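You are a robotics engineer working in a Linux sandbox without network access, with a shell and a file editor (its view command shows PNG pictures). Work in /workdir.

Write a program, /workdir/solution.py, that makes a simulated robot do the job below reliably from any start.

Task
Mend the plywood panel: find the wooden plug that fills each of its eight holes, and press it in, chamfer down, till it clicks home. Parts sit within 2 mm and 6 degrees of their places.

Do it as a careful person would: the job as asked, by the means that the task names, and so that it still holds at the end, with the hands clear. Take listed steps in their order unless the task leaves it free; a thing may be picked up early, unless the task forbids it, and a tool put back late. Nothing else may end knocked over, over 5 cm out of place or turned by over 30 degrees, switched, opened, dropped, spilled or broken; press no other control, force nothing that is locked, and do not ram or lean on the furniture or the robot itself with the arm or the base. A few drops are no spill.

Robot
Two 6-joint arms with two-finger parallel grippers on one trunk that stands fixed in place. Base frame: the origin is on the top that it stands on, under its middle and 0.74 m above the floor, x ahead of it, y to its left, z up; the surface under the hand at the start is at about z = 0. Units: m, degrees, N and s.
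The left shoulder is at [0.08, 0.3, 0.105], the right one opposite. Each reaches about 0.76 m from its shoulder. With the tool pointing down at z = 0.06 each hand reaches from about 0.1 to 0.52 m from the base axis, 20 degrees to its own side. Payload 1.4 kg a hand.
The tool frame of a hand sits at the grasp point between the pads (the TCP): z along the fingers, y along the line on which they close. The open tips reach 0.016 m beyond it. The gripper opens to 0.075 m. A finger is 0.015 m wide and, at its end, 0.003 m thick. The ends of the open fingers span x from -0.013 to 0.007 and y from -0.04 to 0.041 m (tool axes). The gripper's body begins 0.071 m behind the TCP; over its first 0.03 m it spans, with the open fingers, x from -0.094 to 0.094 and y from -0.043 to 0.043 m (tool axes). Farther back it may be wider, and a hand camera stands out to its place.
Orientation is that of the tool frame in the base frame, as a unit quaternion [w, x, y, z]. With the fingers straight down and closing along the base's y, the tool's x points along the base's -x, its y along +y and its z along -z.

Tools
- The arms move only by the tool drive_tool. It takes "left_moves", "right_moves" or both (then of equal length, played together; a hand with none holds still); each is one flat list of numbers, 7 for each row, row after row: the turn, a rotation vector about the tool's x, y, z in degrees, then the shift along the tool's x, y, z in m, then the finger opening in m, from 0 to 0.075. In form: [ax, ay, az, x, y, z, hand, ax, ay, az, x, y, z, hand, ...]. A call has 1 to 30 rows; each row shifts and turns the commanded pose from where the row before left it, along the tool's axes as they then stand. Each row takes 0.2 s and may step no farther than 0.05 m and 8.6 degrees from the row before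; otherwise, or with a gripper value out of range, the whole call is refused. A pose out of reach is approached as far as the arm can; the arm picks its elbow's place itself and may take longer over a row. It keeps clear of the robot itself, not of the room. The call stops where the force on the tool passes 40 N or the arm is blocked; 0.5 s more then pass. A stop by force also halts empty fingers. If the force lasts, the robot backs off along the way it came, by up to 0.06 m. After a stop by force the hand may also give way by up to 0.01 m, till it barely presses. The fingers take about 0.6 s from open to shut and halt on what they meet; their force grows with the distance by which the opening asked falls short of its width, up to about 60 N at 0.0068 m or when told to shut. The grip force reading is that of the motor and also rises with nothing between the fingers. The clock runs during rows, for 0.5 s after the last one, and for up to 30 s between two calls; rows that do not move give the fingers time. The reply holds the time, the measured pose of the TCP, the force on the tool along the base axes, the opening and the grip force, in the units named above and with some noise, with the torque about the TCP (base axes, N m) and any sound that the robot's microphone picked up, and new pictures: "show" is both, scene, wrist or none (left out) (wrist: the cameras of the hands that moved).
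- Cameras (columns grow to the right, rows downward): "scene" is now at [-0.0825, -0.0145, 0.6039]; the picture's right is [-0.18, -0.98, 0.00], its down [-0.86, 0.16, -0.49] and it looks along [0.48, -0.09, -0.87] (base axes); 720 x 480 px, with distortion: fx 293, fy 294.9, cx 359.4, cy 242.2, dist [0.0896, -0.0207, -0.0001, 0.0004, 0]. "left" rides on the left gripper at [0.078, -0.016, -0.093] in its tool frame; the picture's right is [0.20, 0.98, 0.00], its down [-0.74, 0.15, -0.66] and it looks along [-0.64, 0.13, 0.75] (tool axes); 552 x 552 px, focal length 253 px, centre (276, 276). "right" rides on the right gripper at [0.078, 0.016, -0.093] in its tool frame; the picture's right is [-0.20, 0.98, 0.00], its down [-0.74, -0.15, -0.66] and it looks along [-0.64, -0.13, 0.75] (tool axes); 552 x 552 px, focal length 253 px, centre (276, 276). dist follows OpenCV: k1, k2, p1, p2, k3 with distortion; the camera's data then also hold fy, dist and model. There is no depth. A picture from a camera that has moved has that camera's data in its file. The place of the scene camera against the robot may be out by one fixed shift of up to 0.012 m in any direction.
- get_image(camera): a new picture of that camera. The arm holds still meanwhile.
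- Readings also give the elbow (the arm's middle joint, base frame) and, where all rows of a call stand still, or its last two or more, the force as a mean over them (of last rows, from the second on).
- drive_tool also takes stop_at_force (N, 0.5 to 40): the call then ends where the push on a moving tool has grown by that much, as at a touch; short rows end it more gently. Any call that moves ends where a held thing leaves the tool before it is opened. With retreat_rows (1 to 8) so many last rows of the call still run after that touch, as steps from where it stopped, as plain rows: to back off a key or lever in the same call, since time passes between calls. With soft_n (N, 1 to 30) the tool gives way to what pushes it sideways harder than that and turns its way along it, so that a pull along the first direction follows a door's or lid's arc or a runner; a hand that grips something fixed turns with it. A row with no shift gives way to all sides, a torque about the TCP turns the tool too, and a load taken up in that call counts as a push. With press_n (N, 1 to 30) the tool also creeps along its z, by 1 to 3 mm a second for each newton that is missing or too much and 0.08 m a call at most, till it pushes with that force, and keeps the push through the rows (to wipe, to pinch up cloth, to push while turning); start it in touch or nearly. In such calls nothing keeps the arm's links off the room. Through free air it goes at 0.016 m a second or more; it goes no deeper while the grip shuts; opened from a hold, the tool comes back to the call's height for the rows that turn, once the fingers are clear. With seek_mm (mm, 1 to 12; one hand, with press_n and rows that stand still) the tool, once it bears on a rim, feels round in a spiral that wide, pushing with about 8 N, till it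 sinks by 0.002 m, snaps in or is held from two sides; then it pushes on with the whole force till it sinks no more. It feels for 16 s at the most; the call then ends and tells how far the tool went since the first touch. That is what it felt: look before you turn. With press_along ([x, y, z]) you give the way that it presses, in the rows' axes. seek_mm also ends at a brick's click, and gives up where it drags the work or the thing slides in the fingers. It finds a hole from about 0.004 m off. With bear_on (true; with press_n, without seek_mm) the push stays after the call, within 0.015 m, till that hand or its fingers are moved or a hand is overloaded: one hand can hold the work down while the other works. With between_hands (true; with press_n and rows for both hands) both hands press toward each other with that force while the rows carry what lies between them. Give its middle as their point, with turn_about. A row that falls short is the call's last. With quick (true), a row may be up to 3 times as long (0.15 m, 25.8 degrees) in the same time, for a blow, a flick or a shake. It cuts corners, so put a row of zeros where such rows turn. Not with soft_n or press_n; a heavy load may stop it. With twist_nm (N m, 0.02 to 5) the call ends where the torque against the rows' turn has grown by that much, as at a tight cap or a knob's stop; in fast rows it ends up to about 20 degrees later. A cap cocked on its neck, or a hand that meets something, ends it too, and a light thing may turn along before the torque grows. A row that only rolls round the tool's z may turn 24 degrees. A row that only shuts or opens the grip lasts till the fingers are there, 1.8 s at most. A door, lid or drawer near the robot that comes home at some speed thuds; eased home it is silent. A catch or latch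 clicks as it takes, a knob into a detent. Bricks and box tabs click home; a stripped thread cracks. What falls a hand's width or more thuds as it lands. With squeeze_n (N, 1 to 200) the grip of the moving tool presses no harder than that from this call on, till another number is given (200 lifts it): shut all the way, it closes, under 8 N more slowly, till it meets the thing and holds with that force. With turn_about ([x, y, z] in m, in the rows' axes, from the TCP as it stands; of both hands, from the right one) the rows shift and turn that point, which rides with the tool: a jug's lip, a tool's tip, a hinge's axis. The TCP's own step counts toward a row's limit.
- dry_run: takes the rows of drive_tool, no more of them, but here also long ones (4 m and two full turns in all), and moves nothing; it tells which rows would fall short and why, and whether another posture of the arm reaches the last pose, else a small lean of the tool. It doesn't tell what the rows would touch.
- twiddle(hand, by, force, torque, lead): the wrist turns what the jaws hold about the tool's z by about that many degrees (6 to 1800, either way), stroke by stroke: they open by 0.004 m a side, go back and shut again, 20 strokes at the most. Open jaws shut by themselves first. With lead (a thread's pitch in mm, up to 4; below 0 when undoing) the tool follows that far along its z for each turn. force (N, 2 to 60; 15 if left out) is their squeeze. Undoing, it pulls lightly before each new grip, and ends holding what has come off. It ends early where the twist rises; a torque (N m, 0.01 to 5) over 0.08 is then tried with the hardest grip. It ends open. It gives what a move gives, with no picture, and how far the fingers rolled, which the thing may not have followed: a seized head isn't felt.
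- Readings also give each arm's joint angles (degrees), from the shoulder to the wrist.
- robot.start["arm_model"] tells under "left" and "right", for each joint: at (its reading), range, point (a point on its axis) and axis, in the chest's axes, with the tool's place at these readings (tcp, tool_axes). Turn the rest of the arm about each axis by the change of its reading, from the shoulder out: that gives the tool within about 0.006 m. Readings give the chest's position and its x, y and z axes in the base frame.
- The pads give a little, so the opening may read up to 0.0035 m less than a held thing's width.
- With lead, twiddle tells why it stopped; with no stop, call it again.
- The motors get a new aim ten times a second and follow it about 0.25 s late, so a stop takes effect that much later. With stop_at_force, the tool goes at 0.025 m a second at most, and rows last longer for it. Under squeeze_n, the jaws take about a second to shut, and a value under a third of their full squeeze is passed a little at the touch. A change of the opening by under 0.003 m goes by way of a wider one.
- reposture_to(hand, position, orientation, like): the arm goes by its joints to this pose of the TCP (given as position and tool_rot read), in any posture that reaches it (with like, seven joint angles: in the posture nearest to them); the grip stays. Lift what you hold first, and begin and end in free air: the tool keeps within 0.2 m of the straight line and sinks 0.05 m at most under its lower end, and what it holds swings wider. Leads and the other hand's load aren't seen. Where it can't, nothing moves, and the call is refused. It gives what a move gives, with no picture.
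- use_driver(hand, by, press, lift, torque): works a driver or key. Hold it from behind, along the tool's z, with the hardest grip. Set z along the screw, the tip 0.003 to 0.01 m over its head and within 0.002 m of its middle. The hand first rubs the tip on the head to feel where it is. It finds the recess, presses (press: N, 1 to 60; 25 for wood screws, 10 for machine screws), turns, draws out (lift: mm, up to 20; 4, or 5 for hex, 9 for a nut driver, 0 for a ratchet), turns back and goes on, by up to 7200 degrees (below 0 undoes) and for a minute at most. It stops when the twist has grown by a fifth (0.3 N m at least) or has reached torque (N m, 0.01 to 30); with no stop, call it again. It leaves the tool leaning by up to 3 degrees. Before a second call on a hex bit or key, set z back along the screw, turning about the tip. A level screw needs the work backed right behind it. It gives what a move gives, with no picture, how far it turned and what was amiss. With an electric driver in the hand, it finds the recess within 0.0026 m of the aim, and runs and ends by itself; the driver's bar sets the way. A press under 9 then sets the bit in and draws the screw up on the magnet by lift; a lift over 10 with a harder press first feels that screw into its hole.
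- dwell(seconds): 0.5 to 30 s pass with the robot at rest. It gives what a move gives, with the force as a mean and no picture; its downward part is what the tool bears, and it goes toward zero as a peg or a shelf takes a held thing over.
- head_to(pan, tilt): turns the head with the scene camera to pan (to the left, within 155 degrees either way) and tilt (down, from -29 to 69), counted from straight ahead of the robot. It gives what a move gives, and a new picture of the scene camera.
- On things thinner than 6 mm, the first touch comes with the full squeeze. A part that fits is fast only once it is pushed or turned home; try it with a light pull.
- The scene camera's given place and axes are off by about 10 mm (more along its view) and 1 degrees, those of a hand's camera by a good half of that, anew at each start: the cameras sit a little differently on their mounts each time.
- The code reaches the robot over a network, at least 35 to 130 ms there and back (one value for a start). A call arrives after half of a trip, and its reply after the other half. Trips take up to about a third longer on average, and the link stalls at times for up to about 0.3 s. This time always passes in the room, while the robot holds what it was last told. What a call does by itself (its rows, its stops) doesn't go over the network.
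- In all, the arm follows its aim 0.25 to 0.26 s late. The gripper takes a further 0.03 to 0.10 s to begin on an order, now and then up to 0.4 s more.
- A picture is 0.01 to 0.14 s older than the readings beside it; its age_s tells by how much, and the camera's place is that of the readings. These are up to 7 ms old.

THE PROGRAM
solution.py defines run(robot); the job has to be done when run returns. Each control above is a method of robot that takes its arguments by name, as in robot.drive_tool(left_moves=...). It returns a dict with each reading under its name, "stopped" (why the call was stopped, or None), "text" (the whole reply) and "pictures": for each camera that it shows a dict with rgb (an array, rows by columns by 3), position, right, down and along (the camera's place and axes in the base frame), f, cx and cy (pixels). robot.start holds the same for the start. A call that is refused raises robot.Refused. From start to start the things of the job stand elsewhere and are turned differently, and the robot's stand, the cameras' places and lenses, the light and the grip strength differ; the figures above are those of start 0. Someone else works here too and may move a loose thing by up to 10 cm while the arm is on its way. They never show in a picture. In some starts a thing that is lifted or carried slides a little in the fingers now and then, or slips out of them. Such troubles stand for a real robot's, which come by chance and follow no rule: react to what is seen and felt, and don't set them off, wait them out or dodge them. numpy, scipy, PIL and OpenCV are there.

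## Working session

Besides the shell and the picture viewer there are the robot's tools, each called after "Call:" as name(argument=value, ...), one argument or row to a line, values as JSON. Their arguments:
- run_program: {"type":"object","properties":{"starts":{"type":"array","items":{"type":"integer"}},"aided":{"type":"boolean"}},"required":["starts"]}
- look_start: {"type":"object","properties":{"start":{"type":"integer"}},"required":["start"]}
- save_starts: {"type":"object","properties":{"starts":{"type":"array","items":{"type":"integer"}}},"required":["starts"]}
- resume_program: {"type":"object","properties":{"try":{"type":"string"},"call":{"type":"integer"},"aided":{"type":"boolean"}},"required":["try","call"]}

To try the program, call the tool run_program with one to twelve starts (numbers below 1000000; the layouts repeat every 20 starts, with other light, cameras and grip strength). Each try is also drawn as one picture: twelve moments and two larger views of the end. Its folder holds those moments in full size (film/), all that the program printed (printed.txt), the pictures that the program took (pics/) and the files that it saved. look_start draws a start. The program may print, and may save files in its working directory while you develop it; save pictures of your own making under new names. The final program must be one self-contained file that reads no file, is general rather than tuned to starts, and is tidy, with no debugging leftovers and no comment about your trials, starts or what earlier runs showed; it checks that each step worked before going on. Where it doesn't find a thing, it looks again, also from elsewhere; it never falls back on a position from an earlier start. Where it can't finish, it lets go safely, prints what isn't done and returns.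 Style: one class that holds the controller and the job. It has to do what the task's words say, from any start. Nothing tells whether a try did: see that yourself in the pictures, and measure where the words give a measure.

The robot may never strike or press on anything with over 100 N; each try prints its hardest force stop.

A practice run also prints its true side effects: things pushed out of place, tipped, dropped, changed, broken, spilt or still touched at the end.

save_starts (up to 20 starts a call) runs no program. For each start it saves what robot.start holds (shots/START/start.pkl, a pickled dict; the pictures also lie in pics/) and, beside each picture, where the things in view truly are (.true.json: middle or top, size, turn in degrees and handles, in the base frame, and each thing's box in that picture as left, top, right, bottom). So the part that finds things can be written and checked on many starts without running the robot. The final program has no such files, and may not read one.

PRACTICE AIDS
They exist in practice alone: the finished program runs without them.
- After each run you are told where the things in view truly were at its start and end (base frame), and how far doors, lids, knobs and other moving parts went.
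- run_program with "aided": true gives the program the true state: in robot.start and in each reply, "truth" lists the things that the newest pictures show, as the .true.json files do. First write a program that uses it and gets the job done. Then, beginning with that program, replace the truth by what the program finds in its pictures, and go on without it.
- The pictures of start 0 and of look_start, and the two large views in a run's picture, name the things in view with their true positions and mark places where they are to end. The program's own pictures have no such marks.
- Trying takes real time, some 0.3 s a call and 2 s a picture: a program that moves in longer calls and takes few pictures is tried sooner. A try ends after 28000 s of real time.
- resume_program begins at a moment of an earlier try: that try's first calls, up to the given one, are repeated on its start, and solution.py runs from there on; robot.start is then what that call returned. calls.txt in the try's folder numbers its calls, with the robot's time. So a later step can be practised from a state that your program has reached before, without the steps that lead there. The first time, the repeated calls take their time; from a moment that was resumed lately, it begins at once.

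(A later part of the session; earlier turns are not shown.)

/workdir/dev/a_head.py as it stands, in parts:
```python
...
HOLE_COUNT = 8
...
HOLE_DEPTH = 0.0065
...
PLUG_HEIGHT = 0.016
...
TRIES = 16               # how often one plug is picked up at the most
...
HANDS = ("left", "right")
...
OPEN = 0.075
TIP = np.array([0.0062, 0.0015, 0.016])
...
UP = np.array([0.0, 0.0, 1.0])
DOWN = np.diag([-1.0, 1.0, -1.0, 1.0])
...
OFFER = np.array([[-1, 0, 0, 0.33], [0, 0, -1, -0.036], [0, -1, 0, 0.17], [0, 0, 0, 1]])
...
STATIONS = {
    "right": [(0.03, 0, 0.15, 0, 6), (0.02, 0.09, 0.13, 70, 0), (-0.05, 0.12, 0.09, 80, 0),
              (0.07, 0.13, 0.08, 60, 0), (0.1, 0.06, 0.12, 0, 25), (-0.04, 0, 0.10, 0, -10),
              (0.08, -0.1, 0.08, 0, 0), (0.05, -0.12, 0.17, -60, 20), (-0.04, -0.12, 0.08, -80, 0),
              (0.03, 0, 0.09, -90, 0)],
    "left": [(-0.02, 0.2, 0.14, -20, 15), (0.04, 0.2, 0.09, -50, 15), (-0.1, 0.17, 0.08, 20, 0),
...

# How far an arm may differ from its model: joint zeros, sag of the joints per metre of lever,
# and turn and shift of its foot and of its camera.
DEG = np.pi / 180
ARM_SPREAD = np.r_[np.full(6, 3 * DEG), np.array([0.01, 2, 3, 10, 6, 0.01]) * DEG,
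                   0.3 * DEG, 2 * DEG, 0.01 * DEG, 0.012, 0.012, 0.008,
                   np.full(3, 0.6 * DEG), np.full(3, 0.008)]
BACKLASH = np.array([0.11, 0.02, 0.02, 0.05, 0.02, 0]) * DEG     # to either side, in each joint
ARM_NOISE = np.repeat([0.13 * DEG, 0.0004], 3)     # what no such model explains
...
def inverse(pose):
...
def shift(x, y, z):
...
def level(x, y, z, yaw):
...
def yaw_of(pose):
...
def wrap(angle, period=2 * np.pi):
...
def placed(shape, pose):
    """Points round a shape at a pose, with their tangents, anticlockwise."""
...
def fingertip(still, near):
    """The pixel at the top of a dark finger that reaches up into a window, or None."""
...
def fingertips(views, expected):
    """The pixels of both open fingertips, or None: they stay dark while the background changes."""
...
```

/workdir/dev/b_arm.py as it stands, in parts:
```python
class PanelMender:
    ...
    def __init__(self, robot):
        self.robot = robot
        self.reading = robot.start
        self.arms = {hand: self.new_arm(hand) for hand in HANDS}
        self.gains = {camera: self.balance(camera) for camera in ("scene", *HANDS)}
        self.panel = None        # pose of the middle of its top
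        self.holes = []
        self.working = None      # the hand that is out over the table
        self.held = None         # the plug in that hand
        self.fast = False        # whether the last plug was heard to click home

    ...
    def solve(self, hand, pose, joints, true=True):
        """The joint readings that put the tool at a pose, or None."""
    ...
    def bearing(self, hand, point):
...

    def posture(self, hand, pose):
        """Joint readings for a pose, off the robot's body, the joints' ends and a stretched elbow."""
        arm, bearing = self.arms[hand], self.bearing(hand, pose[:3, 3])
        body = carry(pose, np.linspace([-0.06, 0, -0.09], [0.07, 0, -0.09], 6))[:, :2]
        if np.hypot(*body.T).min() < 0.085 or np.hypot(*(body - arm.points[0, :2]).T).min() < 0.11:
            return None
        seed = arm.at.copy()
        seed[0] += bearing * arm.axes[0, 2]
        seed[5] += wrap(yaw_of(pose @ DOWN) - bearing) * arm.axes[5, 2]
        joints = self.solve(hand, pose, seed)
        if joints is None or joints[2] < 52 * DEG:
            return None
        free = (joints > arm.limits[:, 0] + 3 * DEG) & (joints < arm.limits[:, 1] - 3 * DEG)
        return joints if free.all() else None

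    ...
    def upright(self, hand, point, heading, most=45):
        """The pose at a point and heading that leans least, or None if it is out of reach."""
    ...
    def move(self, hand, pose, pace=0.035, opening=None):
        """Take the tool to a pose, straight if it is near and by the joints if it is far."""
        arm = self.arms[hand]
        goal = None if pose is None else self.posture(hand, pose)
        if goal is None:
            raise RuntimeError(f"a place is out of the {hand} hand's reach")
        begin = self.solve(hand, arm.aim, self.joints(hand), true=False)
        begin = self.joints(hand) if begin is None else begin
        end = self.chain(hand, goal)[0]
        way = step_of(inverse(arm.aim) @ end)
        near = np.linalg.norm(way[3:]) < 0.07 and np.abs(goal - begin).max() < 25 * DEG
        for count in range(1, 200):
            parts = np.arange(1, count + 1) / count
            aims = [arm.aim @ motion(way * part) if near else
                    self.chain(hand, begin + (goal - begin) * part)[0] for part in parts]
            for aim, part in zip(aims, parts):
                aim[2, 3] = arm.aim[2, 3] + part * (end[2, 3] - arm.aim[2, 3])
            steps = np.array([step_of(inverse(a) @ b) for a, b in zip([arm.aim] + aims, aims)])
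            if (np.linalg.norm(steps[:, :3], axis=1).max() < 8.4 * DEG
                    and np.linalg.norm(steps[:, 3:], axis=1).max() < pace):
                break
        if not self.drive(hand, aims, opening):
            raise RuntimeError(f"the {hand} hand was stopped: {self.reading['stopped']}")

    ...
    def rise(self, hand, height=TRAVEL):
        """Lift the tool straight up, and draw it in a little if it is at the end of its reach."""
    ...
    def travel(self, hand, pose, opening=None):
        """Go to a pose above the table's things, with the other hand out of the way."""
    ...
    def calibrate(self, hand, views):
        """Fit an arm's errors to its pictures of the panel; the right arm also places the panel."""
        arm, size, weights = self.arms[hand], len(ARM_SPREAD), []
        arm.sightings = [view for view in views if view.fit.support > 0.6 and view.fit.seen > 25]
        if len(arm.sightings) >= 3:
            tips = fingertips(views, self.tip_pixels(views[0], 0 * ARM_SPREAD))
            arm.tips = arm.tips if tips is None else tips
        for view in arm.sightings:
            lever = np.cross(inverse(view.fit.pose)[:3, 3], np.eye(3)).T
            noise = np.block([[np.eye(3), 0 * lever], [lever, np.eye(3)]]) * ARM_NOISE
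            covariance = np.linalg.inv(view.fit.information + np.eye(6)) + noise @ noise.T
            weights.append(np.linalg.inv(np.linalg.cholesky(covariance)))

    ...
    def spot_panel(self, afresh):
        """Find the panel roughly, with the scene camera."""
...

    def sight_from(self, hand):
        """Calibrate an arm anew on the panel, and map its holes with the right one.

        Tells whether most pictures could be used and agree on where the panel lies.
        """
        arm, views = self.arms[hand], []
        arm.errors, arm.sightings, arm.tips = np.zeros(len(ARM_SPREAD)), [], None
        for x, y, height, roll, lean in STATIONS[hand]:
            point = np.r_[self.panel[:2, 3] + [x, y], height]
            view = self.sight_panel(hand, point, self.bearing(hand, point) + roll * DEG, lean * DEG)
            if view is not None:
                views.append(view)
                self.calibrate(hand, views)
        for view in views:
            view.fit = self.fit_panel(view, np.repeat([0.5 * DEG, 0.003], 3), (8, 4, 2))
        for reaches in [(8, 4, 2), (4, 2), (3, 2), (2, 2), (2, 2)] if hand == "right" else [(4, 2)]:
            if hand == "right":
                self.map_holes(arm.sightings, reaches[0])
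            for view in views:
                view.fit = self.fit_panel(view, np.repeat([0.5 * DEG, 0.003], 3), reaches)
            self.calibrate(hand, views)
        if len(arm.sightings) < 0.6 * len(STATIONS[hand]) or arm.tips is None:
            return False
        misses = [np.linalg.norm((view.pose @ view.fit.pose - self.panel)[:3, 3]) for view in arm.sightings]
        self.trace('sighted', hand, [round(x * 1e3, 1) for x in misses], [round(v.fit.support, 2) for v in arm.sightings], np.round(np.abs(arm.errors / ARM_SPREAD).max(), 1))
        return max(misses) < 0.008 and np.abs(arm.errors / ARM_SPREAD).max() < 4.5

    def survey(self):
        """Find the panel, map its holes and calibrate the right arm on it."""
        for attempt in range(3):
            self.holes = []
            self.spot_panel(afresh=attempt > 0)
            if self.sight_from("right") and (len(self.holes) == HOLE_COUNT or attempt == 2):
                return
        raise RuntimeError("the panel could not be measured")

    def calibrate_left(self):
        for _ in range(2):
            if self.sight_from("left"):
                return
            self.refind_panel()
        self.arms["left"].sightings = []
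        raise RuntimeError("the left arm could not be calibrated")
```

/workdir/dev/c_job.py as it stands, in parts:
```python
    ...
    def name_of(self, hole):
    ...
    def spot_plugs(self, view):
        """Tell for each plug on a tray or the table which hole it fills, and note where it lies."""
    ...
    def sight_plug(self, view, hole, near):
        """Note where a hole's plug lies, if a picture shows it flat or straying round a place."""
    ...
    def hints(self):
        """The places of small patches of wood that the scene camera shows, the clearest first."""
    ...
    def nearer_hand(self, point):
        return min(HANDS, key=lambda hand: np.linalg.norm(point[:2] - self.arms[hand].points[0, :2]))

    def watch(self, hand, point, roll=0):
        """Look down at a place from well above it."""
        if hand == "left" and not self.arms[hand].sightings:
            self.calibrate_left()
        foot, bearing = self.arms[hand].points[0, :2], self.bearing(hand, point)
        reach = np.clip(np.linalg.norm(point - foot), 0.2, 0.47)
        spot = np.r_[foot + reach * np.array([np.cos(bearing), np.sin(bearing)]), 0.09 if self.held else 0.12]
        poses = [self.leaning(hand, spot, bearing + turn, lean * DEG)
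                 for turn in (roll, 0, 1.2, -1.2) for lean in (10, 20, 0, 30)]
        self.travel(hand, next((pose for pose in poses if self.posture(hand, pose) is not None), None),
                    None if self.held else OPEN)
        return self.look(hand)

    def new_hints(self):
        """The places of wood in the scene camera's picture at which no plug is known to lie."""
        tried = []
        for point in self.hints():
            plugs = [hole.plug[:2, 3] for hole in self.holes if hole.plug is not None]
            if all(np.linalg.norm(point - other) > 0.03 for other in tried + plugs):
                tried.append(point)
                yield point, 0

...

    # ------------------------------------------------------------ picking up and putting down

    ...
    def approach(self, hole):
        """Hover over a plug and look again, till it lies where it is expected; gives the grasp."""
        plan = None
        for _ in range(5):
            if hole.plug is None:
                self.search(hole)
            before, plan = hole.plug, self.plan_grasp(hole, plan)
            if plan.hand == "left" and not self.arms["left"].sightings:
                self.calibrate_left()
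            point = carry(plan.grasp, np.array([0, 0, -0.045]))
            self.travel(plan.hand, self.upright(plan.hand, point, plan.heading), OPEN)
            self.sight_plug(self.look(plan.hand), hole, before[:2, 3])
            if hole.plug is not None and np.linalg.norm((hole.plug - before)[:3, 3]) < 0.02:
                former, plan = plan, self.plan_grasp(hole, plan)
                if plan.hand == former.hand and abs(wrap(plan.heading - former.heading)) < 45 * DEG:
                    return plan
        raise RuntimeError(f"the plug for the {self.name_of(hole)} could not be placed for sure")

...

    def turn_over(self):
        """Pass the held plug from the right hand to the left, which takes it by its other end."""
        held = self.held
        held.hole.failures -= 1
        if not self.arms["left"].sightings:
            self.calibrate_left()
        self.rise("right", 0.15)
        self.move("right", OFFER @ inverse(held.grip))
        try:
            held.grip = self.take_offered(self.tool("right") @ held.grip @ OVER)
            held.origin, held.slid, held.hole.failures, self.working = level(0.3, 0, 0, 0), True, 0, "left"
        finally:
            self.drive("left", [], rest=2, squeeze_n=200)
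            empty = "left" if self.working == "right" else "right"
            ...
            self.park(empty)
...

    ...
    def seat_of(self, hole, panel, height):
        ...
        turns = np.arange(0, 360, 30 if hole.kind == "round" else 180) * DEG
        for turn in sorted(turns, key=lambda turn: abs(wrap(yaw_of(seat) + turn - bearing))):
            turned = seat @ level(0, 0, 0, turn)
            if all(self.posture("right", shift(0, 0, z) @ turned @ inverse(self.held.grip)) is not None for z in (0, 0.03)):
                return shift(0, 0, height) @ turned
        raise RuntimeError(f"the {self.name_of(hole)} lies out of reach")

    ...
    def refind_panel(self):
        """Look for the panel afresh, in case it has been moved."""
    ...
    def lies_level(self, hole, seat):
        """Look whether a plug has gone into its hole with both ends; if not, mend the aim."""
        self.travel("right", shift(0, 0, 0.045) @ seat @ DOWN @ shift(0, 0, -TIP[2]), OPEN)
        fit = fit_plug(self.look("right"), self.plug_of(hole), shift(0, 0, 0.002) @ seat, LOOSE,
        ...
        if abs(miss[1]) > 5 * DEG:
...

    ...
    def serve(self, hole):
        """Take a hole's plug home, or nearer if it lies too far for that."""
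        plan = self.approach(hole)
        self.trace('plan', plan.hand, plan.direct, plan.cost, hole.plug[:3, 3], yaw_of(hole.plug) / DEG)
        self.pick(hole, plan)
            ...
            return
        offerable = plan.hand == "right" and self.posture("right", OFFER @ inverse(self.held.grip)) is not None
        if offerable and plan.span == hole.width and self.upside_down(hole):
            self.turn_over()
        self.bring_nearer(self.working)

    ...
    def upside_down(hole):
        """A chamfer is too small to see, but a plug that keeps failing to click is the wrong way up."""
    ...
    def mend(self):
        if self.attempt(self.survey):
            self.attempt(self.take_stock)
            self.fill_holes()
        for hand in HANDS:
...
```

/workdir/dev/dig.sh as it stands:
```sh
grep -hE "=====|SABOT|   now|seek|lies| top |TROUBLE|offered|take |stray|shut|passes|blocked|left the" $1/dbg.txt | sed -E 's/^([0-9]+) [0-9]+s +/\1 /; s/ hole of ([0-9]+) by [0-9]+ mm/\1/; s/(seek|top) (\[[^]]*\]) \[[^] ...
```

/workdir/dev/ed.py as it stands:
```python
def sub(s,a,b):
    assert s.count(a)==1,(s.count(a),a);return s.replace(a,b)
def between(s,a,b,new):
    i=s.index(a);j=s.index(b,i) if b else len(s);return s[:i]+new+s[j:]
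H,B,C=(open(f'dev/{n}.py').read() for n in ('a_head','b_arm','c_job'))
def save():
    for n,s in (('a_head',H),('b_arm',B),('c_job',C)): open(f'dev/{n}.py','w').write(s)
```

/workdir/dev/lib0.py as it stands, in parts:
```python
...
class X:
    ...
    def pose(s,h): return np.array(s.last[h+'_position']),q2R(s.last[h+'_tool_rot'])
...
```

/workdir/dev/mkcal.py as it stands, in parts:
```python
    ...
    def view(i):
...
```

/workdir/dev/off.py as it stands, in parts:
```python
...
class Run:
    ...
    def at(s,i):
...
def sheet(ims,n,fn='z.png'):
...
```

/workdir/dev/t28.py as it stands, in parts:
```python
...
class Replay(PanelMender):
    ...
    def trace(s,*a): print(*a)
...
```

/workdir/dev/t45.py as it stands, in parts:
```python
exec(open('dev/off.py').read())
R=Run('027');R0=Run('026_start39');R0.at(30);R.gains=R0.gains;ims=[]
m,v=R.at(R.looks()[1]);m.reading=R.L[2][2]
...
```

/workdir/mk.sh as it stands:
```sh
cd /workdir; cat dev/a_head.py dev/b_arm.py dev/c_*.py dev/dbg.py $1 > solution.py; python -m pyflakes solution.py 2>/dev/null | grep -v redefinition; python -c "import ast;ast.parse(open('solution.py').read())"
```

```bash
cd /workdir; sh dev/dig.sh runs/030_start101 420 | sed -E 's/\|offered \[[^]]*\]/|o/g; s/\|take \[[^]]*\]//g'; grep -B9 -A8 "did not get" runs/030_start108/dbg.txt | cut -c1-170
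```

```text
45  round25 1 |shut 0.0235 0.0253 |>> stopped in row 17 (right hand): the held thing left the tool; the commanded pose is now the measured one  |TROUBLE a plug slipped out of the fingers
58  round25 2 |stray [[0.81, 22, ([ 0.402, -0.453, 0.039])]] |stray [[0.82, 76, ([ 0.405, -0.455, 0.038])], [0.7, 103, ([ 0.332, -0.243, 0.032])]] |stray [[0.86, 70, ([ 0.415, -0.446, 0.037])]] |stray [] |stray [] |stray [] |stray [] |stray [] |stray [] |stray [] |stray [] |stray [[0.84, 13, ([0.084, 0.463, 0.018])], [0.82, 90, ([0.119, 0.42 , 0.014])]] |stray [] |stray [] |stray [] |stray [] |stray [] |stray [] |str
120  round25 3 |stray [[1.24, 89, ([ 0.429, -0.226, 0.028])], [0.79, 64, ([ 0.452, -0.228, 0.039])]] |shut 0.015 0.0167
141  round25 4 |stray [[1.53, 4, ([0.295, 0.03 , 0.018])]] |shut 0.0232 0.0253 |seek [-0. -0.9 0.1 -0.3 -0.5 -1. ] True
166  boat58 1 |shut 0.0168 0.0183 |seek [-1. 0.5 -0.5 -0.5 -0.8 -0.1] False |lies [-1.4 3. -0.8 -1.7 1. 1. ] 1.0 |top [0.5 0.4 0.5 1.5 1.4 6.5] True
202  boat82 1 |shut 0.0266 0.0283
224  boat82 2 |shut 0.0263 0.0283 |seek [ 1.3 0.4 0.5 -2.1 0.3 -0.4] True
249  oval62 1 |shut 0.029 0.0304
272  oval62 2 |shut 0.0287 0.0304 |seek [ 1. -0.3 0.1 -0.8 -0.2 -0.2] True
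298  round30 1 |shut 0.0285 0.0303 |seek [ 0.2 -0.5 0.2 0.3 0.9 0.1] False |lies [-0.9 -0.9 -0. -0.7 1.1 -1.8] 1.0 |top [ 0.1 0.5 0. 1.9 -0.4 5.7] True
334  round20 1 |shut 0.0185 0.0204 |seek [-0. -0.4 0.1 -0.8 0.3 -0.2] True
359  round40 1 |shut 0.0383 0.0403
382  round40 2 |shut 0.0384 0.0403 |seek [-0.4 -0.7 -0.1 0.4 -0.3 1. ] False |lies [-1.6 -2. -0. -0. -0.3 -1.3] 1.0 |top [ 0.1 -0.5 0. 1.3 0.6 7.4] True
419  oval46 1 |shut 0.0193 0.0206
441  oval46 2 |shut 0.019 0.0206 |seek [-2.2 -0.1 0.2 -0.9 -0.6 2.3] False |TROUBLE a place is out of the right hand's reach
467  oval46 3 |stray [[1.48, 6, ([ 0.456, -0.143, 0.035])]] |shut 0.0191 0.0206
489  oval46 4 |stray [[1.49, 3, ([0.297, 0.023, 0.018])]] |shut 0.0189 0.0206 |seek [-1.9 -0.2 -0.2 -0.5 -0.9 1.6] False |TROUBLE a place is out of the right hand's reach
515  oval46 5 |stray [[1.47, 3, ([ 0.456, -0.143, 0.035])]] |shut 0.019 0.0206
537  oval46 6 |stray [[1.41, 3, ([0.297, 0.021, 0.018])]] |shut 0.019 0.0206 |seek [-1.3 -0. -0.3 -1.1 -1.1 1.6] False |TROUBLE a place is out of the right hand's reach
563  oval46 7 |stray [[1.47, 5, ([ 0.456, -0.144, 0.035])]] |shut 0.0189 0.0206
585  oval46 8 |stray [[1.52, 2, ([0.301, 0.024, 0.018])]] |shut 0.019 0.0206 |seek [-1.3 -0.4 0.2 -1.1 -1.7 0.6] False |TROUBLE a place is out of the right hand's reach
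611  oval46 9 |stray [[1.48, 6, ([ 0.456, -0.144, 0.036])]] |shut 0.0192 0.0206
633  oval46 10 |stray [[1.54, 2, ([0.298, 0.024, 0.018])]] |shut 0.0187 0.0206 |seek [-1.6 -0.4 -0.2 -1.5 -1.2 0.1] True
303 516s shut 0.0184 0.0205
305 518s grip [-0.   0.   0.  -1.4  0.2  0.8] 0.97
307 520s spots 1032
307 520s relay to [0.2347 0.0674 0.02  ] 0.0
312       >> stopped in row 4 (left hand): the force on the tool changed by as much as was asked; the commanded pose now li  
316 531s ===== round hole of 20 by 20 mm 2
319 540s blob [0.236 0.063] [[20, 0.06, 1.0, 20.2]]
319 540s plan right True 0.0301 [0.2374 0.0648 0.0202] 50.1354
325 547s down [-0.1 -0.4 -0.2 -1.4  0.4 -3.2]
325 547s TROUBLE the fingers did not get down beside a plug
326 548s ===== round hole of 20 by 20 mm 3
328 551s blob [0.236 0.064] [[20, 0.06, 1.0, 20.0]]
328 551s plan right True 0.0067 [0.237  0.0661 0.02  ] 51.8068
334 557s down [ 0.  -0.1  0.2 -0.3  0.3  0.1]
335 558s shut 0.0182 0.0205
337 560s grip [ 0.   0.   0.  -0.6 -0.4  1.5] 0.97
339 564s grip [ 0.  0.  0. -0.  0. -0.] 0.95
339 564s panel [-0.   0.   0.  -0.  -0.7 -0.3] 1.0 204 1.0 52
```

```bash
cd /workdir; awk '($1>=50 && $1<=141)' runs/030_start101/dbg.txt | grep -vE "blob|stray \[\]" | cut -c1-150 | sed -E 's/array//g' | awk '/watch/{printf "%s %s %s %s;", $1,$4,$5,$6;next}{print}'; cat > dev/t51.py <<'E'
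exec(open('dev/off.py').read())
for d in sorted(glob.glob('runs/030*'))+sorted(glob.glob('runs/026*')):
    R=Run(d[5:]);m,_=R.at(22);o=[]
    for h in m.holes:
        seat=m.panel@h.pose@shift(0,0,PLUG_HEIGHT-HOLE_DEPTH+0.009);b=m.bearing('right',seat[:3,3])
        t=min([0,np.pi] if h.kind!='round' else np.arange(0,360,30)*DEG,key=lambda t:abs(wrap(yaw_of(seat)+t-b)))
        arm=m.arms['right'];e=[]
        for z in (0,0.03):
            P=shift(0,0,z)@seat@level(0,0,0,t)@DOWN;seed=arm.at.copy();seed[0]+=b*arm.axes[0,2];seed[5]+=wrap(yaw_of(P@DOWN)-b)*arm.axes[5,2]
            j=m.solve('right',P,seed);e.append(-1 if j is None else round(j[2]/DEG))
        o.append((e[1],e[0],round(h.length*1e3),round(abs(wrap(yaw_of(seat)+t-b))/DEG)))
    print(d[-3:],np.round(m.panel[:2,3],3),sorted(o)[:3])
E
python dev/t51.py
```

```text
54 128s down [-0.1  0.   0.1  0.8  0.2  1.3]
55 130s shut 0.0235 0.0253
57 131s grip [ 0.   0.   0.   0.3 -0.2  0.6] 0.98
58       >> stopped in row 17 (right hand): the held thing left the tool; the commanded pose is now the measured one  
58 136s TROUBLE a plug slipped out of the fingers
58 136s ===== round hole of 25 by 25 mm 2
58 [ 0.4154 -0.3681];60 137s stray [[0.81, 22, ([ 0.402, -0.453,  0.039])]]
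60 [ 0.4154 -0.3681];62 141s stray [[0.82, 76, ([ 0.405, -0.455,  0.038])], [0.7, 103, ([ 0.332, -0.243,  0.032])]]
62 [ 0.4154 -0.3681];64 149s stray [[0.86, 70, ([ 0.415, -0.446,  0.037])]]
65 [0.2055 0.0287] 0;68 [0.133 0.1061] 0;70 [ 0.2574 -0.7126];73 [ 0.3143 -0.7671];75 [ 0.2211 -0.5047];77 [ 0.1188 -0.3823];79 [ 0.2927 -0.5784];81 [ 0.1354 -0.4184];83 [0.1327 0.3805] 0;86 186s stray [[0.84, 13, ([0.084, 0.463, 0.018])], [0.82, 90, ([0.119, 0.42 , 0.014])]]
86 [ 0.1611 -0.5146];89 [0.2 0.2] 0.5236;92 [0.33 0.2 ];94 [0.46 0.2 ];96 [0.2 0.06] 0.5236;98 [0.33 0.06] 0.5236;100 [0.46 0.06] 0.5236;102 [ 0.2 -0.08];105 [ 0.33 -0.08];107 226s stray [[1.14, 11, ([ 0.415, -0.22 ,  0.034])]]
109 231s stray [[1.39, 89, ([ 0.415, -0.222,  0.03 ])], [0.5, 101, ([ 0.336, -0.232,  0.038])]]
111 238s stray [[1.39, 91, ([ 0.425, -0.23 ,  0.039])], [0.77, 73, ([ 0.449, -0.224,  0.038])]]
111 238s plan right True 1.623 [ 0.4249 -0.2297  0.0395] 72.144
117 251s down [ 0.2  0.  -0.2 -0.1  0.4 -1.4]
118 252s shut 0.0001 0.0167
119 254s TROUBLE the fingers missed a plug
120 255s ===== round hole of 25 by 25 mm 3
122 257s stray [[1.24, 89, ([ 0.429, -0.226,  0.028])], [0.79, 64, ([ 0.452, -0.228,  0.039])]]
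122 257s plan right True 1.6021 [ 0.4289 -0.2257  0.0281] 68.5255
128 275s down [-0.2  0.2  0.1  1.2  0.6  0.7]
129 276s shut 0.015 0.0167
132 280s spots 408
132 280s relay to [0.2959 0.029  0.02  ] 60.0
137       >> stopped in row 4 (right hand): the force on the tool changed by as much as was asked; the commanded pose now l  
141 292s ===== round hole of 25 by 25 mm 4
100 [ 0.36  -0.265] [(66, 72, 46, 62), (81, 86, 40, 12), (83, 88, 25, 12)]
101 [ 0.377 -0.287] [(60, 66, 46, 63), (75, 81, 40, 13), (78, 83, 25, 13)]
102 [ 0.331 -0.275] [(75, 80, 46, 59), (89, 94, 40, 9), (93, 98, 25, 12)]
103 [ 0.272 -0.266] [(92, 97, 46, 57), (104, 109, 25, 5), (104, 109, 40, 8)]
104 [ 0.349 -0.27 ] [(69, 75, 46, 62), (83, 88, 40, 12), (84, 90, 25, 11)]
105 [ 0.29  -0.276] [(88, 93, 46, 57), (101, 106, 40, 8), (102, 107, 25, 7)]
106 [ 0.346 -0.277] [(79, 84, 46, 67), (81, 86, 25, 5), (88, 93, 40, 12)]
107 [ 0.361 -0.276] [(67, 73, 46, 63), (81, 86, 25, 11), (81, 86, 40, 13)]
108 [ 0.276 -0.291] [(96, 101, 46, 61), (100, 105, 25, 0), (106, 111, 40, 15)]
109 [ 0.26  -0.293] [(98, 103, 46, 58), (105, 110, 25, 0), (109, 114, 40, 11)]
t35 [ 0.339 -0.274] [(70, 75, 46, 58), (86, 91, 40, 7), (92, 97, 25, 14)]
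t36 [ 0.3   -0.287] [(87, 92, 46, 59), (98, 103, 25, 6), (99, 104, 40, 11)]
t37 [ 0.261 -0.29 ] [(99, 104, 46, 59), (104, 109, 25, 0), (109, 114, 40, 12)]
t38 [ 0.285 -0.286] []
t39 [ 0.359 -0.275] [(73, 79, 26, 4), (77, 82, 46, 70), (84, 89, 40, 9)]
t42 [ 0.331 -0.275] [(74, 80, 46, 59), (89, 94, 40, 9), (93, 98, 25, 12)]
```

```bash
cd /workdir; cat > /tmp/p4.py <<'E'
exec(open('dev/ed.py').read())
H=between(H,"def fingertips(views, expected):","def locate_panel",'''def fingertips(views, expected):
    """The pixels of both open fingertips, or None: they stay dark while the background changes."""
    stills = np.percentile([view.rgb.max(2) for view in views], (80, 100), axis=0).astype(np.float32)
    tips = []
    for near in expected:
        found = [(still, near + way) for still in stills for way in product((-18, 0, 18), repeat=2)]
        for _ in range(2):
            found = [(still, fingertip(still, tip)) for still, tip in found]
            found = [(still, tip) for still, tip in found if tip is not None]
        if not found:
            return None
        found = np.array([tip for _, tip in found])
        alike = np.linalg.norm(found - found[:, None], axis=2) < 1.5
        tips.append(found[alike[alike.sum(1).argmax()]].mean(0))
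    apart, askew = np.abs(np.diff(tips - expected, axis=0)[0])
    return np.array(tips) if apart < 36 and askew < 10 else None


''')
save()
E
python /tmp/p4.py; cat > dev/t50.py <<'E'
exec(open('dev/off.py').read())
import time
D=pickle.load(open('dev/tips.pkl','rb'));bad=0;n=0;T=0
for name,hand,exp,ims in D:
    vs=[]
    for im in ims:
        f=np.zeros((552,552,3),np.float32);f[150:340,130:430]=im;vs.append(Record(rgb=f))
    t=time.time();full=fingertips(vs,exp);T+=time.time()-t
    if full is None: print(name,hand,'NONE');continue
    for sel in (vs[:3],vs[:4],vs[-4:],vs[1:5]):
        a=fingertips(sel,exp);n+=1
        if a is None or np.abs(a-full).max()>0.7: print(name,hand,len(sel),None if a is None else (a-full).ravel().round(1))
print(n,T/len(D))
E
python dev/t50.py
```

```text
025_start31 right 3 None
025_start34 right 4 [ 0.1 -0.8  0.  -0.1]
026_start35 right 3 [ 0.   0.2 -1.3 -2.5]
026_start36 right 3 None
026_start37 right 3 None
028_start37 right 3 None
029_start40 right 3 [ 0.   0.1 23.8 -8.2]
029_start40 right 4 [-0.   0.1 21.7 -6.8]
030_start100 right 3 None
030_start101 right 3 None
030_start102 right 3 None
030_start107 right 3 None
030_start108 right 3 None
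216 0.658909554834719
```

```bash
cd /workdir; cat > dev/t52.py <<'E'
exec(open('dev/off.py').read())
D=pickle.load(open('dev/tips.pkl','rb'));E=[]
for name,hand,exp,ims in D:
    vs=[];ws=[]
    for im in ims:
        f=np.zeros((350,440,3),np.float32);f[150:340,130:430]=im;vs.append(Record(rgb=f));ws.append(Record(rgb=(f.max(2)+np.ptp(f,axis=2))[...,None]))
    full=fingertips(vs,exp);new=fingertips(ws,exp);E.append((new-full).ravel())
    for sel in (ws[:2],ws[:3],ws[:4],ws[-4:],ws[1:5]):
        a=fingertips(sel,exp)
        if a is None or np.abs(a-new).max()>0.8: print(name,hand,len(sel),None if a is None else (a-full).ravel().round(1))
print(np.mean(E,0),np.std(E,0),np.abs(E).max(0))
E
python dev/t52.py
```

```text
024_start26 right 2 None
024_start27 left 2 None
024_start30 right 2 None
024_start30 left 2 None
024_start31 right 2 None
024_start31 left 2 [-0.   0.2 29.3 -7.8]
024_start32 right 2 None
025_start31 right 2 None
025_start31 left 2 [-0.1  0.2 29.2 -9.1]
025_start33 right 2 None
025_start33 left 2 None
025_start34 right 2 None
025_start34 right 4 [ 0.1 -0.8  0.   0.1]
025_start34 left 2 None
026_start35 right 2 None
026_start35 right 3 [-0.   0.4 -1.4 -2.1]
026_start35 left 2 None
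026_start36 right 2 None
026_start36 right 3 None
026_start36 left 2 None
026_start37 right 2 None
026_start37 right 3 None
026_start37 left 2 None
026_start38 right 2 None
026_start38 left 2 None
026_start42 left 2 None
028_start37 right 2 None
028_start37 right 3 None
028_start37 left 2 None
029_start40 right 2 None
029_start40 right 3 [ 0.   0.1 23.5 -8.2]
029_start40 right 4 [ 0.   0.1 20.1 -6.8]
029_start40 left 2 None
030_start100 right 2 None
030_start100 right 3 None
030_start100 right 4 None
030_start100 left 2 None
030_start101 right 2 None
030_start101 right 3 None
030_start101 left 2 None
030_start102 right 2 None
030_start102 right 3 None
030_start102 left 2 None
030_start103 right 4 [-1.7 -0.8 -0.   0.2]
030_start103 left 2 None
030_start104 right 2 None
030_start104 left 2 None
030_start105 left 2 None
030_start106 right 2 None
030_start106 left 2 None
030_start107 right 2 None
030_start107 right 3 None
030_start107 left 2 None
030_start108 right 2 None
030_start108 right 3 None
030_start108 left 2 None
030_start109 right 2 [-27.2  -6.4  -0.1   0.2]
030_start109 left 2 None
[-0.0084  0.0661 -0.0048  0.086 ] [0.033  0.0804 0.0389 0.0976] [0.0689 0.25   0.1281 0.25  ]
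```

```bash
cd /workdir; cat > dev/t53.py <<'E'
exec(open('dev/off.py').read())
D=pickle.load(open('dev/tips.pkl','rb'));out=[]
for name,hand,exp,ims in D:
    if (name,hand) in [('029_start40','right'),('026_start36','right'),('026_start39','left')]:
        u,v=np.round(exp[1]-[130,150]).astype(int)
        cs=[im[v-35:v+45,u-40:u+40].astype(np.float32) for im in ims]
        st=[np.repeat(np.percentile([c.max(2) for c in sel],80,axis=0)[...,None],3,2) for sel in (cs[:4],cs)]
        out+=[cv2.resize(c.astype(np.float32),None,fx=2,fy=2) for c in cs[:6]+st]
sheet(out,8)
E
python dev/t53.py
```

```text
(no output)
```

View /workdir/z.png

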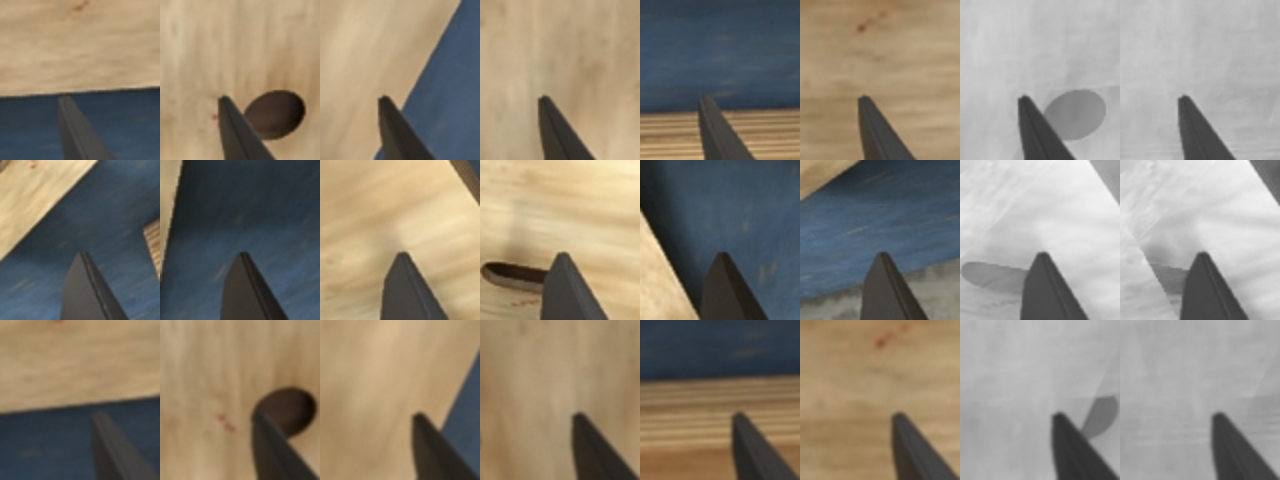

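```bash
cd /workdir; cat > /tmp/p5.py <<'E'
exec(open('dev/ed.py').read())
H=between(H,"def fingertips(views, expected):","def locate_panel",'''def fingertips(views, expected):
    """The pixels of both open fingertips, or None: they stay dark while the background changes."""
    def surest(still, near):
        found = [near + way for way in product((-18, 0, 18), repeat=2)]
        for _ in range(2):
            found = [tip for tip in (fingertip(still, start) for start in found) if tip is not None]
        return max(found, key=lambda tip: sum(np.hypot(*(tip - other)) < 1.5 for other in found),
                   default=np.full(2, np.nan))

    for share in (100, 80):
        still = np.percentile([view.rgb.max(2) for view in views], share, axis=0).astype(np.float32)
        tips = np.array([surest(still, near) for near in expected])
        apart, askew = np.abs(np.diff(tips - expected, axis=0)[0])
        if apart < 36 and askew < 10:
            return tips
    return None


''')
# reach
B=sub(B,"    def posture(self, hand, pose):","    def posture(self, hand, pose, elbow=ELBOW):")
B=sub(B,"joints[2] < 52 * DEG","joints[2] < elbow")
B=sub(B,"else self.posture(hand, pose)\n        if goal is None","else self.posture(hand, pose, STRETCHED - 4 * DEG)\n        if goal is None")
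H=sub(H,"BACKLASH = np","ELBOW, STRETCHED = 52 * DEG, 42 * DEG      # the least bend of the elbow: by choice, and at need\nBACKLASH = np")
C=sub(C,'''        for turn in sorted(turns, key=lambda turn: abs(wrap(yaw_of(seat) + turn - bearing))):
            turned = seat @ level(0, 0, 0, turn)
            if all(self.posture("right", shift(0, 0, z) @ turned @ inverse(self.held.grip)) is not None for z in (0, 0.03)):
                return shift(0, 0, height) @ turned
''','''        turns = sorted(turns, key=lambda turn: abs(wrap(yaw_of(seat) + turn - bearing)))
        for elbow, turn in product((ELBOW, STRETCHED), turns):
            turned = seat @ level(0, 0, 0, turn)
            tool = turned @ inverse(self.held.grip)
            if all(self.posture("right", shift(0, 0, z) @ tool, elbow) is not None for z in (0, height)):
                return shift(0, 0, height) @ turned
''')
C=sub(C,'''self.travel("right", shift(0, 0, 0.045) @ seat @ DOWN @ shift(0, 0, -TIP[2]), OPEN)''','''self.travel("right", self.upright("right", seat[:3, 3] + 0.061 * UP, yaw_of(seat)), OPEN)''')
# calibration retries differ, and a left arm that fails is left out
B=sub(B,'''    def sight_from(self, hand):
''','''    def sight_from(self, hand, attempt):
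''')
B=sub(B,'''        for x, y, height, roll, lean in STATIONS[hand]:
            point = np.r_[self.panel[:2, 3] + [x, y], height]
''','''        for x, y, height, roll, lean in np.add(STATIONS[hand], attempt * ANEW):
            point = np.r_[self.panel[:2, 3] + [x, y], height]
''')
H=sub(H,"\n# How far an arm may differ","ANEW = np.array([-0.01, -0.02, 0.01, 8, 3])      # how the stations change for another attempt\n\n# How far an arm may differ")
B=sub(B,'self.sight_from("right") and','self.sight_from("right", attempt) and')
B=between(B,"    def calibrate_left(self):",None,'''    def ready(self, hand):
        """Calibrate the left arm when it is first needed; do without it if that fails."""
        if not self.arms[hand].sightings:
            self.hands.remove(hand)
            for attempt in range(3):
                if self.attempt(self.sight_from, hand, attempt):
                    return self.hands.append(hand)
                self.refind_panel()
            raise RuntimeError(f"the {hand} arm could not be calibrated")
''')
B=sub(B,"        self.holes = []\n        self.working","        self.holes = []\n        self.hands = list(HANDS)     # those that can be used\n        self.working")
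C=sub(C,"return min(HANDS, key=lambda hand","return min(self.hands, key=lambda hand")
C=sub(C,'''        if hand == "left" and not self.arms[hand].sightings:
            self.calibrate_left()
''','''        self.ready(hand)
''')
C=sub(C,'''            if plan.hand == "left" and not self.arms["left"].sightings:
                self.calibrate_left()
''','''            self.ready(plan.hand)
''')
C=sub(C,'''        if not self.arms["left"].sightings:
            self.calibrate_left()
        self.rise("right", 0.15)''','''        self.rise("right", 0.15)''')
C=sub(C,'''        plan = self.approach(hole)
''','''        if self.upside_down(hole):
            self.ready("left")
        plan = self.approach(hole)
''')
save()
E
python /tmp/p5.py; python dev/t50.py; grep -n "calibrate_left\|def attempt" -A0 dev/[abc]_*.py
```

```text
025_start31 right 3 None
026_start35 right 3 [ 0.1  0.2 -1.3 -2.5]
026_start36 right 3 None
026_start37 right 3 None
028_start37 right 3 None
029_start40 right 3 [ 0.1  0.  23.8 -8.2]
030_start100 right 3 None
030_start101 right 3 None
030_start102 right 3 None
030_start107 right 3 None
030_start108 right 3 None
216 0.3796354399787055
dev/c_job.py:516:    def attempt(self, step, *arguments):
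```

```bash
cd /workdir; cat > /tmp/p6.py <<'E'
exec(open('dev/ed.py').read())
B=sub(B,"if len(arm.sightings) >= 3:","if len(arm.sightings) >= 4:")
B=sub(B,"self.hands = list(HANDS)     # those that can be used","self.hands = []          # those that are calibrated")
B=sub(B,'''        """Calibrate an arm anew on the panel, and map its holes with the right one.

        Tells whether most pictures could be used and agree on where the panel lies.
        """
''','''        """Calibrate an arm anew on the panel, and map its holes with the right one."""
''')
B=between(B,"        if len(arm.sightings) < 0.6 * len(STATIONS",None,'''        if len(arm.sightings) < 0.6 * len(STATIONS[hand]) or arm.tips is None:
            raise RuntimeError(f"the {hand} camera shows too little of the panel or the fingertips")
        misses = [np.linalg.norm((view.pose @ view.fit.pose - self.panel)[:3, 3]) for view in arm.sightings]
        self.trace('sighted', hand, [round(x * 1e3, 1) for x in misses], [round(v.fit.support, 2) for v in arm.sightings], np.round(np.abs(arm.errors / ARM_SPREAD).max(), 1))
        if max(misses) > 0.008 or np.abs(arm.errors / ARM_SPREAD).max() > 4.5:
            raise RuntimeError(f"the {hand} camera's pictures disagree on where the panel lies")

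    def survey(self):
        """Find the panel, map its holes and calibrate the right arm on it."""
        for count in range(3):
            self.holes = []
            self.spot_panel(afresh=count > 0)
            if self.attempt(self.sight_from, "right", count) and (len(self.holes) == HOLE_COUNT or count == 2):
                return self.hands.append("right")
        raise RuntimeError("the panel could not be measured")

    def calibrate_left(self):
        for count in range(3):
            if self.attempt(self.sight_from, "left", count):
                return self.hands.append("left")
            self.refind_panel()
        raise RuntimeError("the left arm could not be calibrated")
''')
B=sub(B,"def sight_from(self, hand, attempt):","def sight_from(self, hand, count):")
B=sub(B,"attempt * ANEW","count * ANEW")
C=sub(C,"        self.ready(hand)\n","")
C=sub(C,"            self.ready(plan.hand)\n","")
C=sub(C,'''        if self.upside_down(hole):
            self.ready("left")
''','')
C=between(C,"    def new_hints(self):","    # ------------------------------------------------------------ picking",'''    def unexplained(self, hints):
        """Those of some places at which no plug is known to lie, each with a roll for the camera."""
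        tried = []
        for point in hints:
            plugs = [hole.plug[:2, 3] for hole in self.holes if hole.plug is not None]
            if all(np.linalg.norm(point - other) > 0.03 for other in tried + plugs):
                tried.append(point)
                yield point, 0

    def take_stock(self, hints):
        """Look at each patch of wood till a plug is known for every hole."""
        for point, roll in self.unexplained(hints):
            self.trace('watch', point, roll)
            self.spot_plugs(self.watch(self.nearer_hand(point), point, roll))
            if all(hole.plug is not None for hole in self.holes):
                return

    def likely_places(self, last):
        """Where a plug was last seen and round there, then where wood shows, then everywhere."""
        table = [(np.array([x, y]), 30 * DEG) for y in np.arange(0.2, -0.85, -0.14) for x in (0.2, 0.33, 0.46)]
        if last is not None:
            table.sort(key=lambda place: np.linalg.norm(place[0] - last))
            yield from [(last, 0), (last, 50 * DEG), (last, -50 * DEG)] + table[:7]
            table = table[7:]
        yield from self.unexplained(self.hints())
        yield from table

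    def search(self, hole):
        for point, roll in self.likely_places(hole.last):
            self.trace('watch', point, roll)
            self.sight_plug(self.watch(self.nearer_hand(point), point, roll), hole, point)
            if hole.plug is not None:
                return
        hole.tries += TRIES // 2
        raise RuntimeError(f"the plug for the {self.name_of(hole)} was not found")

''')
C=sub(C,'''        offerable = plan.hand == "right" and self.posture("right", OFFER @ inverse(self.held.grip)) is not None
        if offerable and plan.span == hole.width and self.upside_down(hole):
            self.turn_over()
''','''        if self.upside_down(hole) and self.can_turn_over():
            self.turn_over()
''')
C=sub(C,'''    def turn_over(self):
''','''    def can_turn_over(self):
        return (self.working == "right" and "left" in self.hands and self.held.span == self.held.hole.width
                and self.posture("right", OFFER @ inverse(self.held.grip)) is not None)

    def turn_over(self):
''')
C=sub(C,'''            self.attempt(self.take_stock)
''','''            hints = self.hints()
            self.attempt(self.calibrate_left)
            self.attempt(self.take_stock, hints)
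''')
save()
E
python /tmp/p6.py; sh mk.sh; cat dev/t28.py; for s in 100 102 104 105 106 107 108 109; do sh dev/dig.sh runs/030_start$s | grep -oE "(seek|top) \[[^]]*\] (True|False)|lies|TROUBLE.*" | awk '{printf "%s", ($1=="seek")?(($NF=="True")?" S":" s"):($1=="top")?(($NF=="True")?"T":"t"):($1=="lies")?"l":"!"}'; echo; done
```

```text
exec(open('dev/off.py').read())
import sys
class Replay(PanelMender):
    def __init__(s,R):
        st=dict(R.L[0][2]);st['pictures']={c:{**p,'rgb':cv2.imdecode(p['rgb'],1)} for c,p in st['pictures'].items()}
        super().__init__(Record(start=st));s.R=R;s.i=0;s.verbose=False;s.k=1
    def travel(s,*a): pass
    def trace(s,*a): print(*a)
    def look(s,c):
        i0=s.i
        s.i=next(i for i in s.R.looks() if i>s.i and s.R.L[i][1]['camera']==c)
        for n,k,r in s.R.L[i0:s.i]:
            if n=='drive_tool':
                s.reading=r
                for h in HANDS:
                    a=s.arms[h];q=s.joints(h);a.slack=np.clip(a.slack+a.motors-q,-BACKLASH*s.k,BACKLASH*s.k);a.motors=q
        s.reading=next(r for n,k,r in s.R.L[s.i::-1] if 'time' in r)
        r=dict(s.R.L[s.i][2]);r['pictures']={c:{**p,'rgb':cv2.imdecode(p['rgb'],1)} for c,p in r['pictures'].items()};s.v=s.view_of(c,r);return s.v
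    def sight_panel(s,hand,*a):
        ok=super().sight_panel(hand,*a);v=s.v;arm=s.arms[hand]
        if s.verbose: print(s.i,hasattr(v,'fit') and (round(v.fit.support,2),v.fit.seen,fmt(step_of(inverse(s.panel)@v.pose@v.fit.pose))),arm.tips is not None,np.round(np.abs(arm.errors/ARM_SPREAD).max(),1),[(k.kind[0],round(k.length*1e3),round(k.width*1e3)) for k in s.holes])
        return ok
if __name__=='__main__':
  for name in sys.argv[1:]:
    m=Replay(Run(name));m.verbose=len(sys.argv)==2;m.spot_panel(False);print(name,m.sight_from('right'))
    print([(k.kind[0],round(k.length*1e3,1),round(k.width*1e3,1)) for k in sorted(m.holes,key=lambda k:k.length)],m.panel[:2,3],m.R.L[0][2]['truth'][0]['centre'])
 slT slT slT s slT slT s s s S slT S
 slT slT s slT slT sltT S slT S
 S slT S slT S slT slT slT
 slT S slT slT S S slT slT
 slT slT slT slT slT slT S slT
 slT S slT slT slT slT S S
 slT slT slT sltT slT! slT S slT
 slT slT S slT slT slT slT S
```

```bash
cd /workdir; cat > dev/t54.py <<'E'
__name__='x';exec(open('dev/t28.py').read())
for name in sys.argv[1:]:
    m=Replay(Run(name));m.spot_panel(False);m.sight_from('right',0);m.sight_from('left',0)
E
python dev/t54.py 030_start103; grep -hE "=====|grip|panel|landed|seek|lies| top|plan" runs/030_start100/dbg.txt | awk '/=====/{if(n>1)print b;b="";n=0} /seek/{n++} {b=b"\n"$0} END{if(n>1)print b}' | cut -c1-130;  grep -hE "=====|grip|panel|landed|seek|lies| top|plan" runs/030_start102/dbg.txt | awk '/=====/{if(n>1)print b;b="";n=0} /seek/{n++} {b=b"\n"$0} END{if(n>1)print b}' | cut -c1-130; sh dev/dig.sh runs/030_start100 | grep -c ""
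```

```text
sighted right [np.float64(0.2), np.float64(0.3), np.float64(0.8), np.float64(0.3), np.float64(0.4), np.float64(1.2), np.float64(0.2), np.float64(0.5), np.float64(0.8), np.float64(0.4)] [np.float64(0.96), np.float64(0.92), np.float64(0.99), np.float64(0.93), np.float64(1.0), np.float64(0.96), np.float64(1.0), np.float64(0.96), np.float64(0.99), np.float64(0.95)] 1.7
sighted left [np.float64(0.3), np.float64(0.3), np.float64(0.5), np.float64(0.3), np.float64(0.3), np.float64(0.2)] [np.float64(0.96), np.float64(0.97), np.float64(0.99), np.float64(1.0), np.float64(1.0), np.float64(0.99)] 1.8

221 377s ===== round hole of 20 by 20 mm 2
224 386s plan right True 0.0257 [ 0.3126 -0.0035  0.0152] 27.5059
233 394s grip [ 0.   0.   0.  -0.6 -0.3  2.7] 0.96
235 397s grip [ 0.   0.   0.  -0.1  0.   0. ] 0.94
235 397s panel [ 0.  -0.   0.1  0.7 -0.4 -0.2] 1.0 211 1.0 48
242 404s   landed [ 0.1 -0.1 -0.1  0.4 -0.   4.9] [-1.1, 0.4, 1.1]
244 422s   seek [ 0.2  0.3 -1.1  0.1  0.3  4.7] [3.9, -0.2, 1.4] False
247 424s grip [ 0.   0.   0.   0.2  0.2 -0.1] 0.85
247 424s panel [ 0.1 -0.1  0.1 -0.3  0.1 -0.2] 1.0 221 1.0 53
254 430s   landed [ 0.  -0.1  0.2 -0.2  0.4  4.7] [0.7, 0.5, -0.5]
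256 449s   seek [ 0.1 -0.1 -0.6 -0.2  0.8  4.4] [-0.9, -0.1, -0.1] False
262 455s   lies [-0.9 -2.7 -0.  -0.4 -0.2 -1.1] 1.0
268 463s   top [-0.1  0.1 -0.   2.   0.2  6.3] [-1.9, 0.9, 0.3] True

331 557s ===== boat hole of 83 by 28 mm 1
336 563s plan right True 0.6055 [ 0.2976 -0.649   0.0191] -79.6761
345 572s grip [-0.  -0.   0.3  0.5 -0.5  1. ] 0.91
347 575s grip [-0.   0.   0.2  0.   0.1  0. ] 0.93
347 575s panel [ 0.   0.  -0.2  0.8 -0.1  0.1] 1.0 60 1.0 28
354 582s   landed [ 0.2  0.   0.   0.3 -0.1  6.6] [0.6, 0.9, 0.7]
356 600s   seek [ 2.7  0.2 -0.4 -1.5  0.1  5.2] [-1.4, 1.0, 0.3] False
359 602s grip [ 0.   0.   0.1  0.   0.  -0. ] 0.9
359 602s panel [ 0.1 -0.   0.2 -1.4  0.6  0. ] 1.0 58 1.0 27
366 609s   landed [ 0.1 -0.1  0.2  1.   0.5  6.2] [-0.2, -0.1, 1.4]
368 627s   seek [ 1.2  0.1 -0.3 -0.1  0.4  5.1] [0.2, 0.2, 0.3] False
371 629s grip [-0.  0. -0. -0.  0. -0.] 0.85
371 629s panel [ 0.1  0.1  0.  -0.2 -0.1  0.5] 1.0 58 1.0 27
378 636s   landed [-0.1 -0.1  0.1 -1.3  0.   5.4] [0.2, -0.2, 3.0]
380 654s   seek [ 1.8  2.2 -0.  -1.8 -0.7  5.2] [0.3, 0.7, 0.1] False

115 232s ===== round hole of 30 by 30 mm 1
117 235s plan right True 0.0002 [ 0.3063 -0.6235  0.0193] -59.1918
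126 245s grip [-0.   0.   0.  -0.2 -0.7  0.1] 1.0
128 250s grip [ 0.   0.   0.  -0.   0.2  0.2] 0.93
128 250s panel [ 0.1 -0.   0.   0.5 -0.3  0.4] 1.0 230 1.0 41
135 257s   landed [-0.2  0.5  0.  -0.4  0.4  5. ] [-2.4, -2.4, 0.5]
137 275s   seek [ 0.7  0.5  0.1 -2.7  1.2  5.1] [-0.2, 0.2, -1.4] False
140 278s grip [ 0.   0.  -0.  -0.2 -0.   0.2] 0.91
140 278s panel [ 0.  -0.1  0.1 -0.7 -0.   0.2] 1.0 233 1.0 42
147 285s   landed [ 0.  -0.   0.1  0.5 -0.2  4.9] [0.4, -0.4, 0.6]
149 304s   seek [ 0.1 -0.2 -0.1  0.3  0.5 -0.1] [-3.9, -3.8, -0.1] False
155 310s   lies [-0.7 -0.5  0.   0.8 -0.3 -1.2] 1.0
161 318s   top [ 0.   0.1 -0.2  0.5 -0.6  7.1] [0.3, 1.6, 1.5] True
15
```

```bash
cd /workdir; cat > dev/t55.py <<'E'
exec(open('dev/off.py').read())
for d in sorted(glob.glob('runs/030*'))+sorted(glob.glob('runs/026*'))+sorted(glob.glob('runs/024*')):
    S=pickle.load(open(d+'/states.pkl','rb'));first={};tries={};out=[]
    for c in sorted(S):
        hs=S[c]['holes']
        for i,h in enumerate(hs):
            if h.plug is None or h.filled: continue
            if i not in first: first[i]=h.plug
            elif h.tries<=1 and np.linalg.norm((h.plug-first[i])[:2,3])>0.015 and i not in tries and (S[c]['held'] is None):
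                tries[i]=1
                if any(S[k]['held'] is not None and abs(S[k]['held'].hole.length-h.length)<1e-6 for k in S if k<c): continue
                A=placed(h,h.plug)[0]
                gap=min([np.linalg.norm(A[:,None]-placed(o,o.plug)[0],axis=2).min() for o in hs if o is not h and o.plug is not None and not o.filled],default=1)
                out.append((c,round(h.length*1e3),round(np.linalg.norm((h.plug-first[i])[:2,3])*1e3),round(gap*1e3)))
    print(d[-3:],out)
E
python dev/t55.py; awk 'length>112 && !/self.trace/{print FILENAME":"FNR": "length}' dev/[abc]_*.py | tr '\n' ' '
```

```text
100 []
101 []
102 []
103 []
104 []
105 []
106 []
107 []
108 []
109 []
t35 []
t36 []
t37 []
t38 []
t39 []
t42 []
t26 [(49, 25, 56, 15)]
t27 []
t30 []
t31 [(196, 59, 65, 46)]
t32 []
dev/a_head.py:462: 113 dev/b_arm.py:370: 113 dev/c_job.py:26: 122 dev/c_job.py:160: 119 dev/c_job.py:184: 114 dev/c_job.py:247: 118 dev/c_job.py:343: 121 dev/c_job.py:344: 125 dev/c_job.py:347: 116 dev/c_job.py:382: 117 dev/c_job.py:414: 118 dev/c_job.py:434: 127 
```

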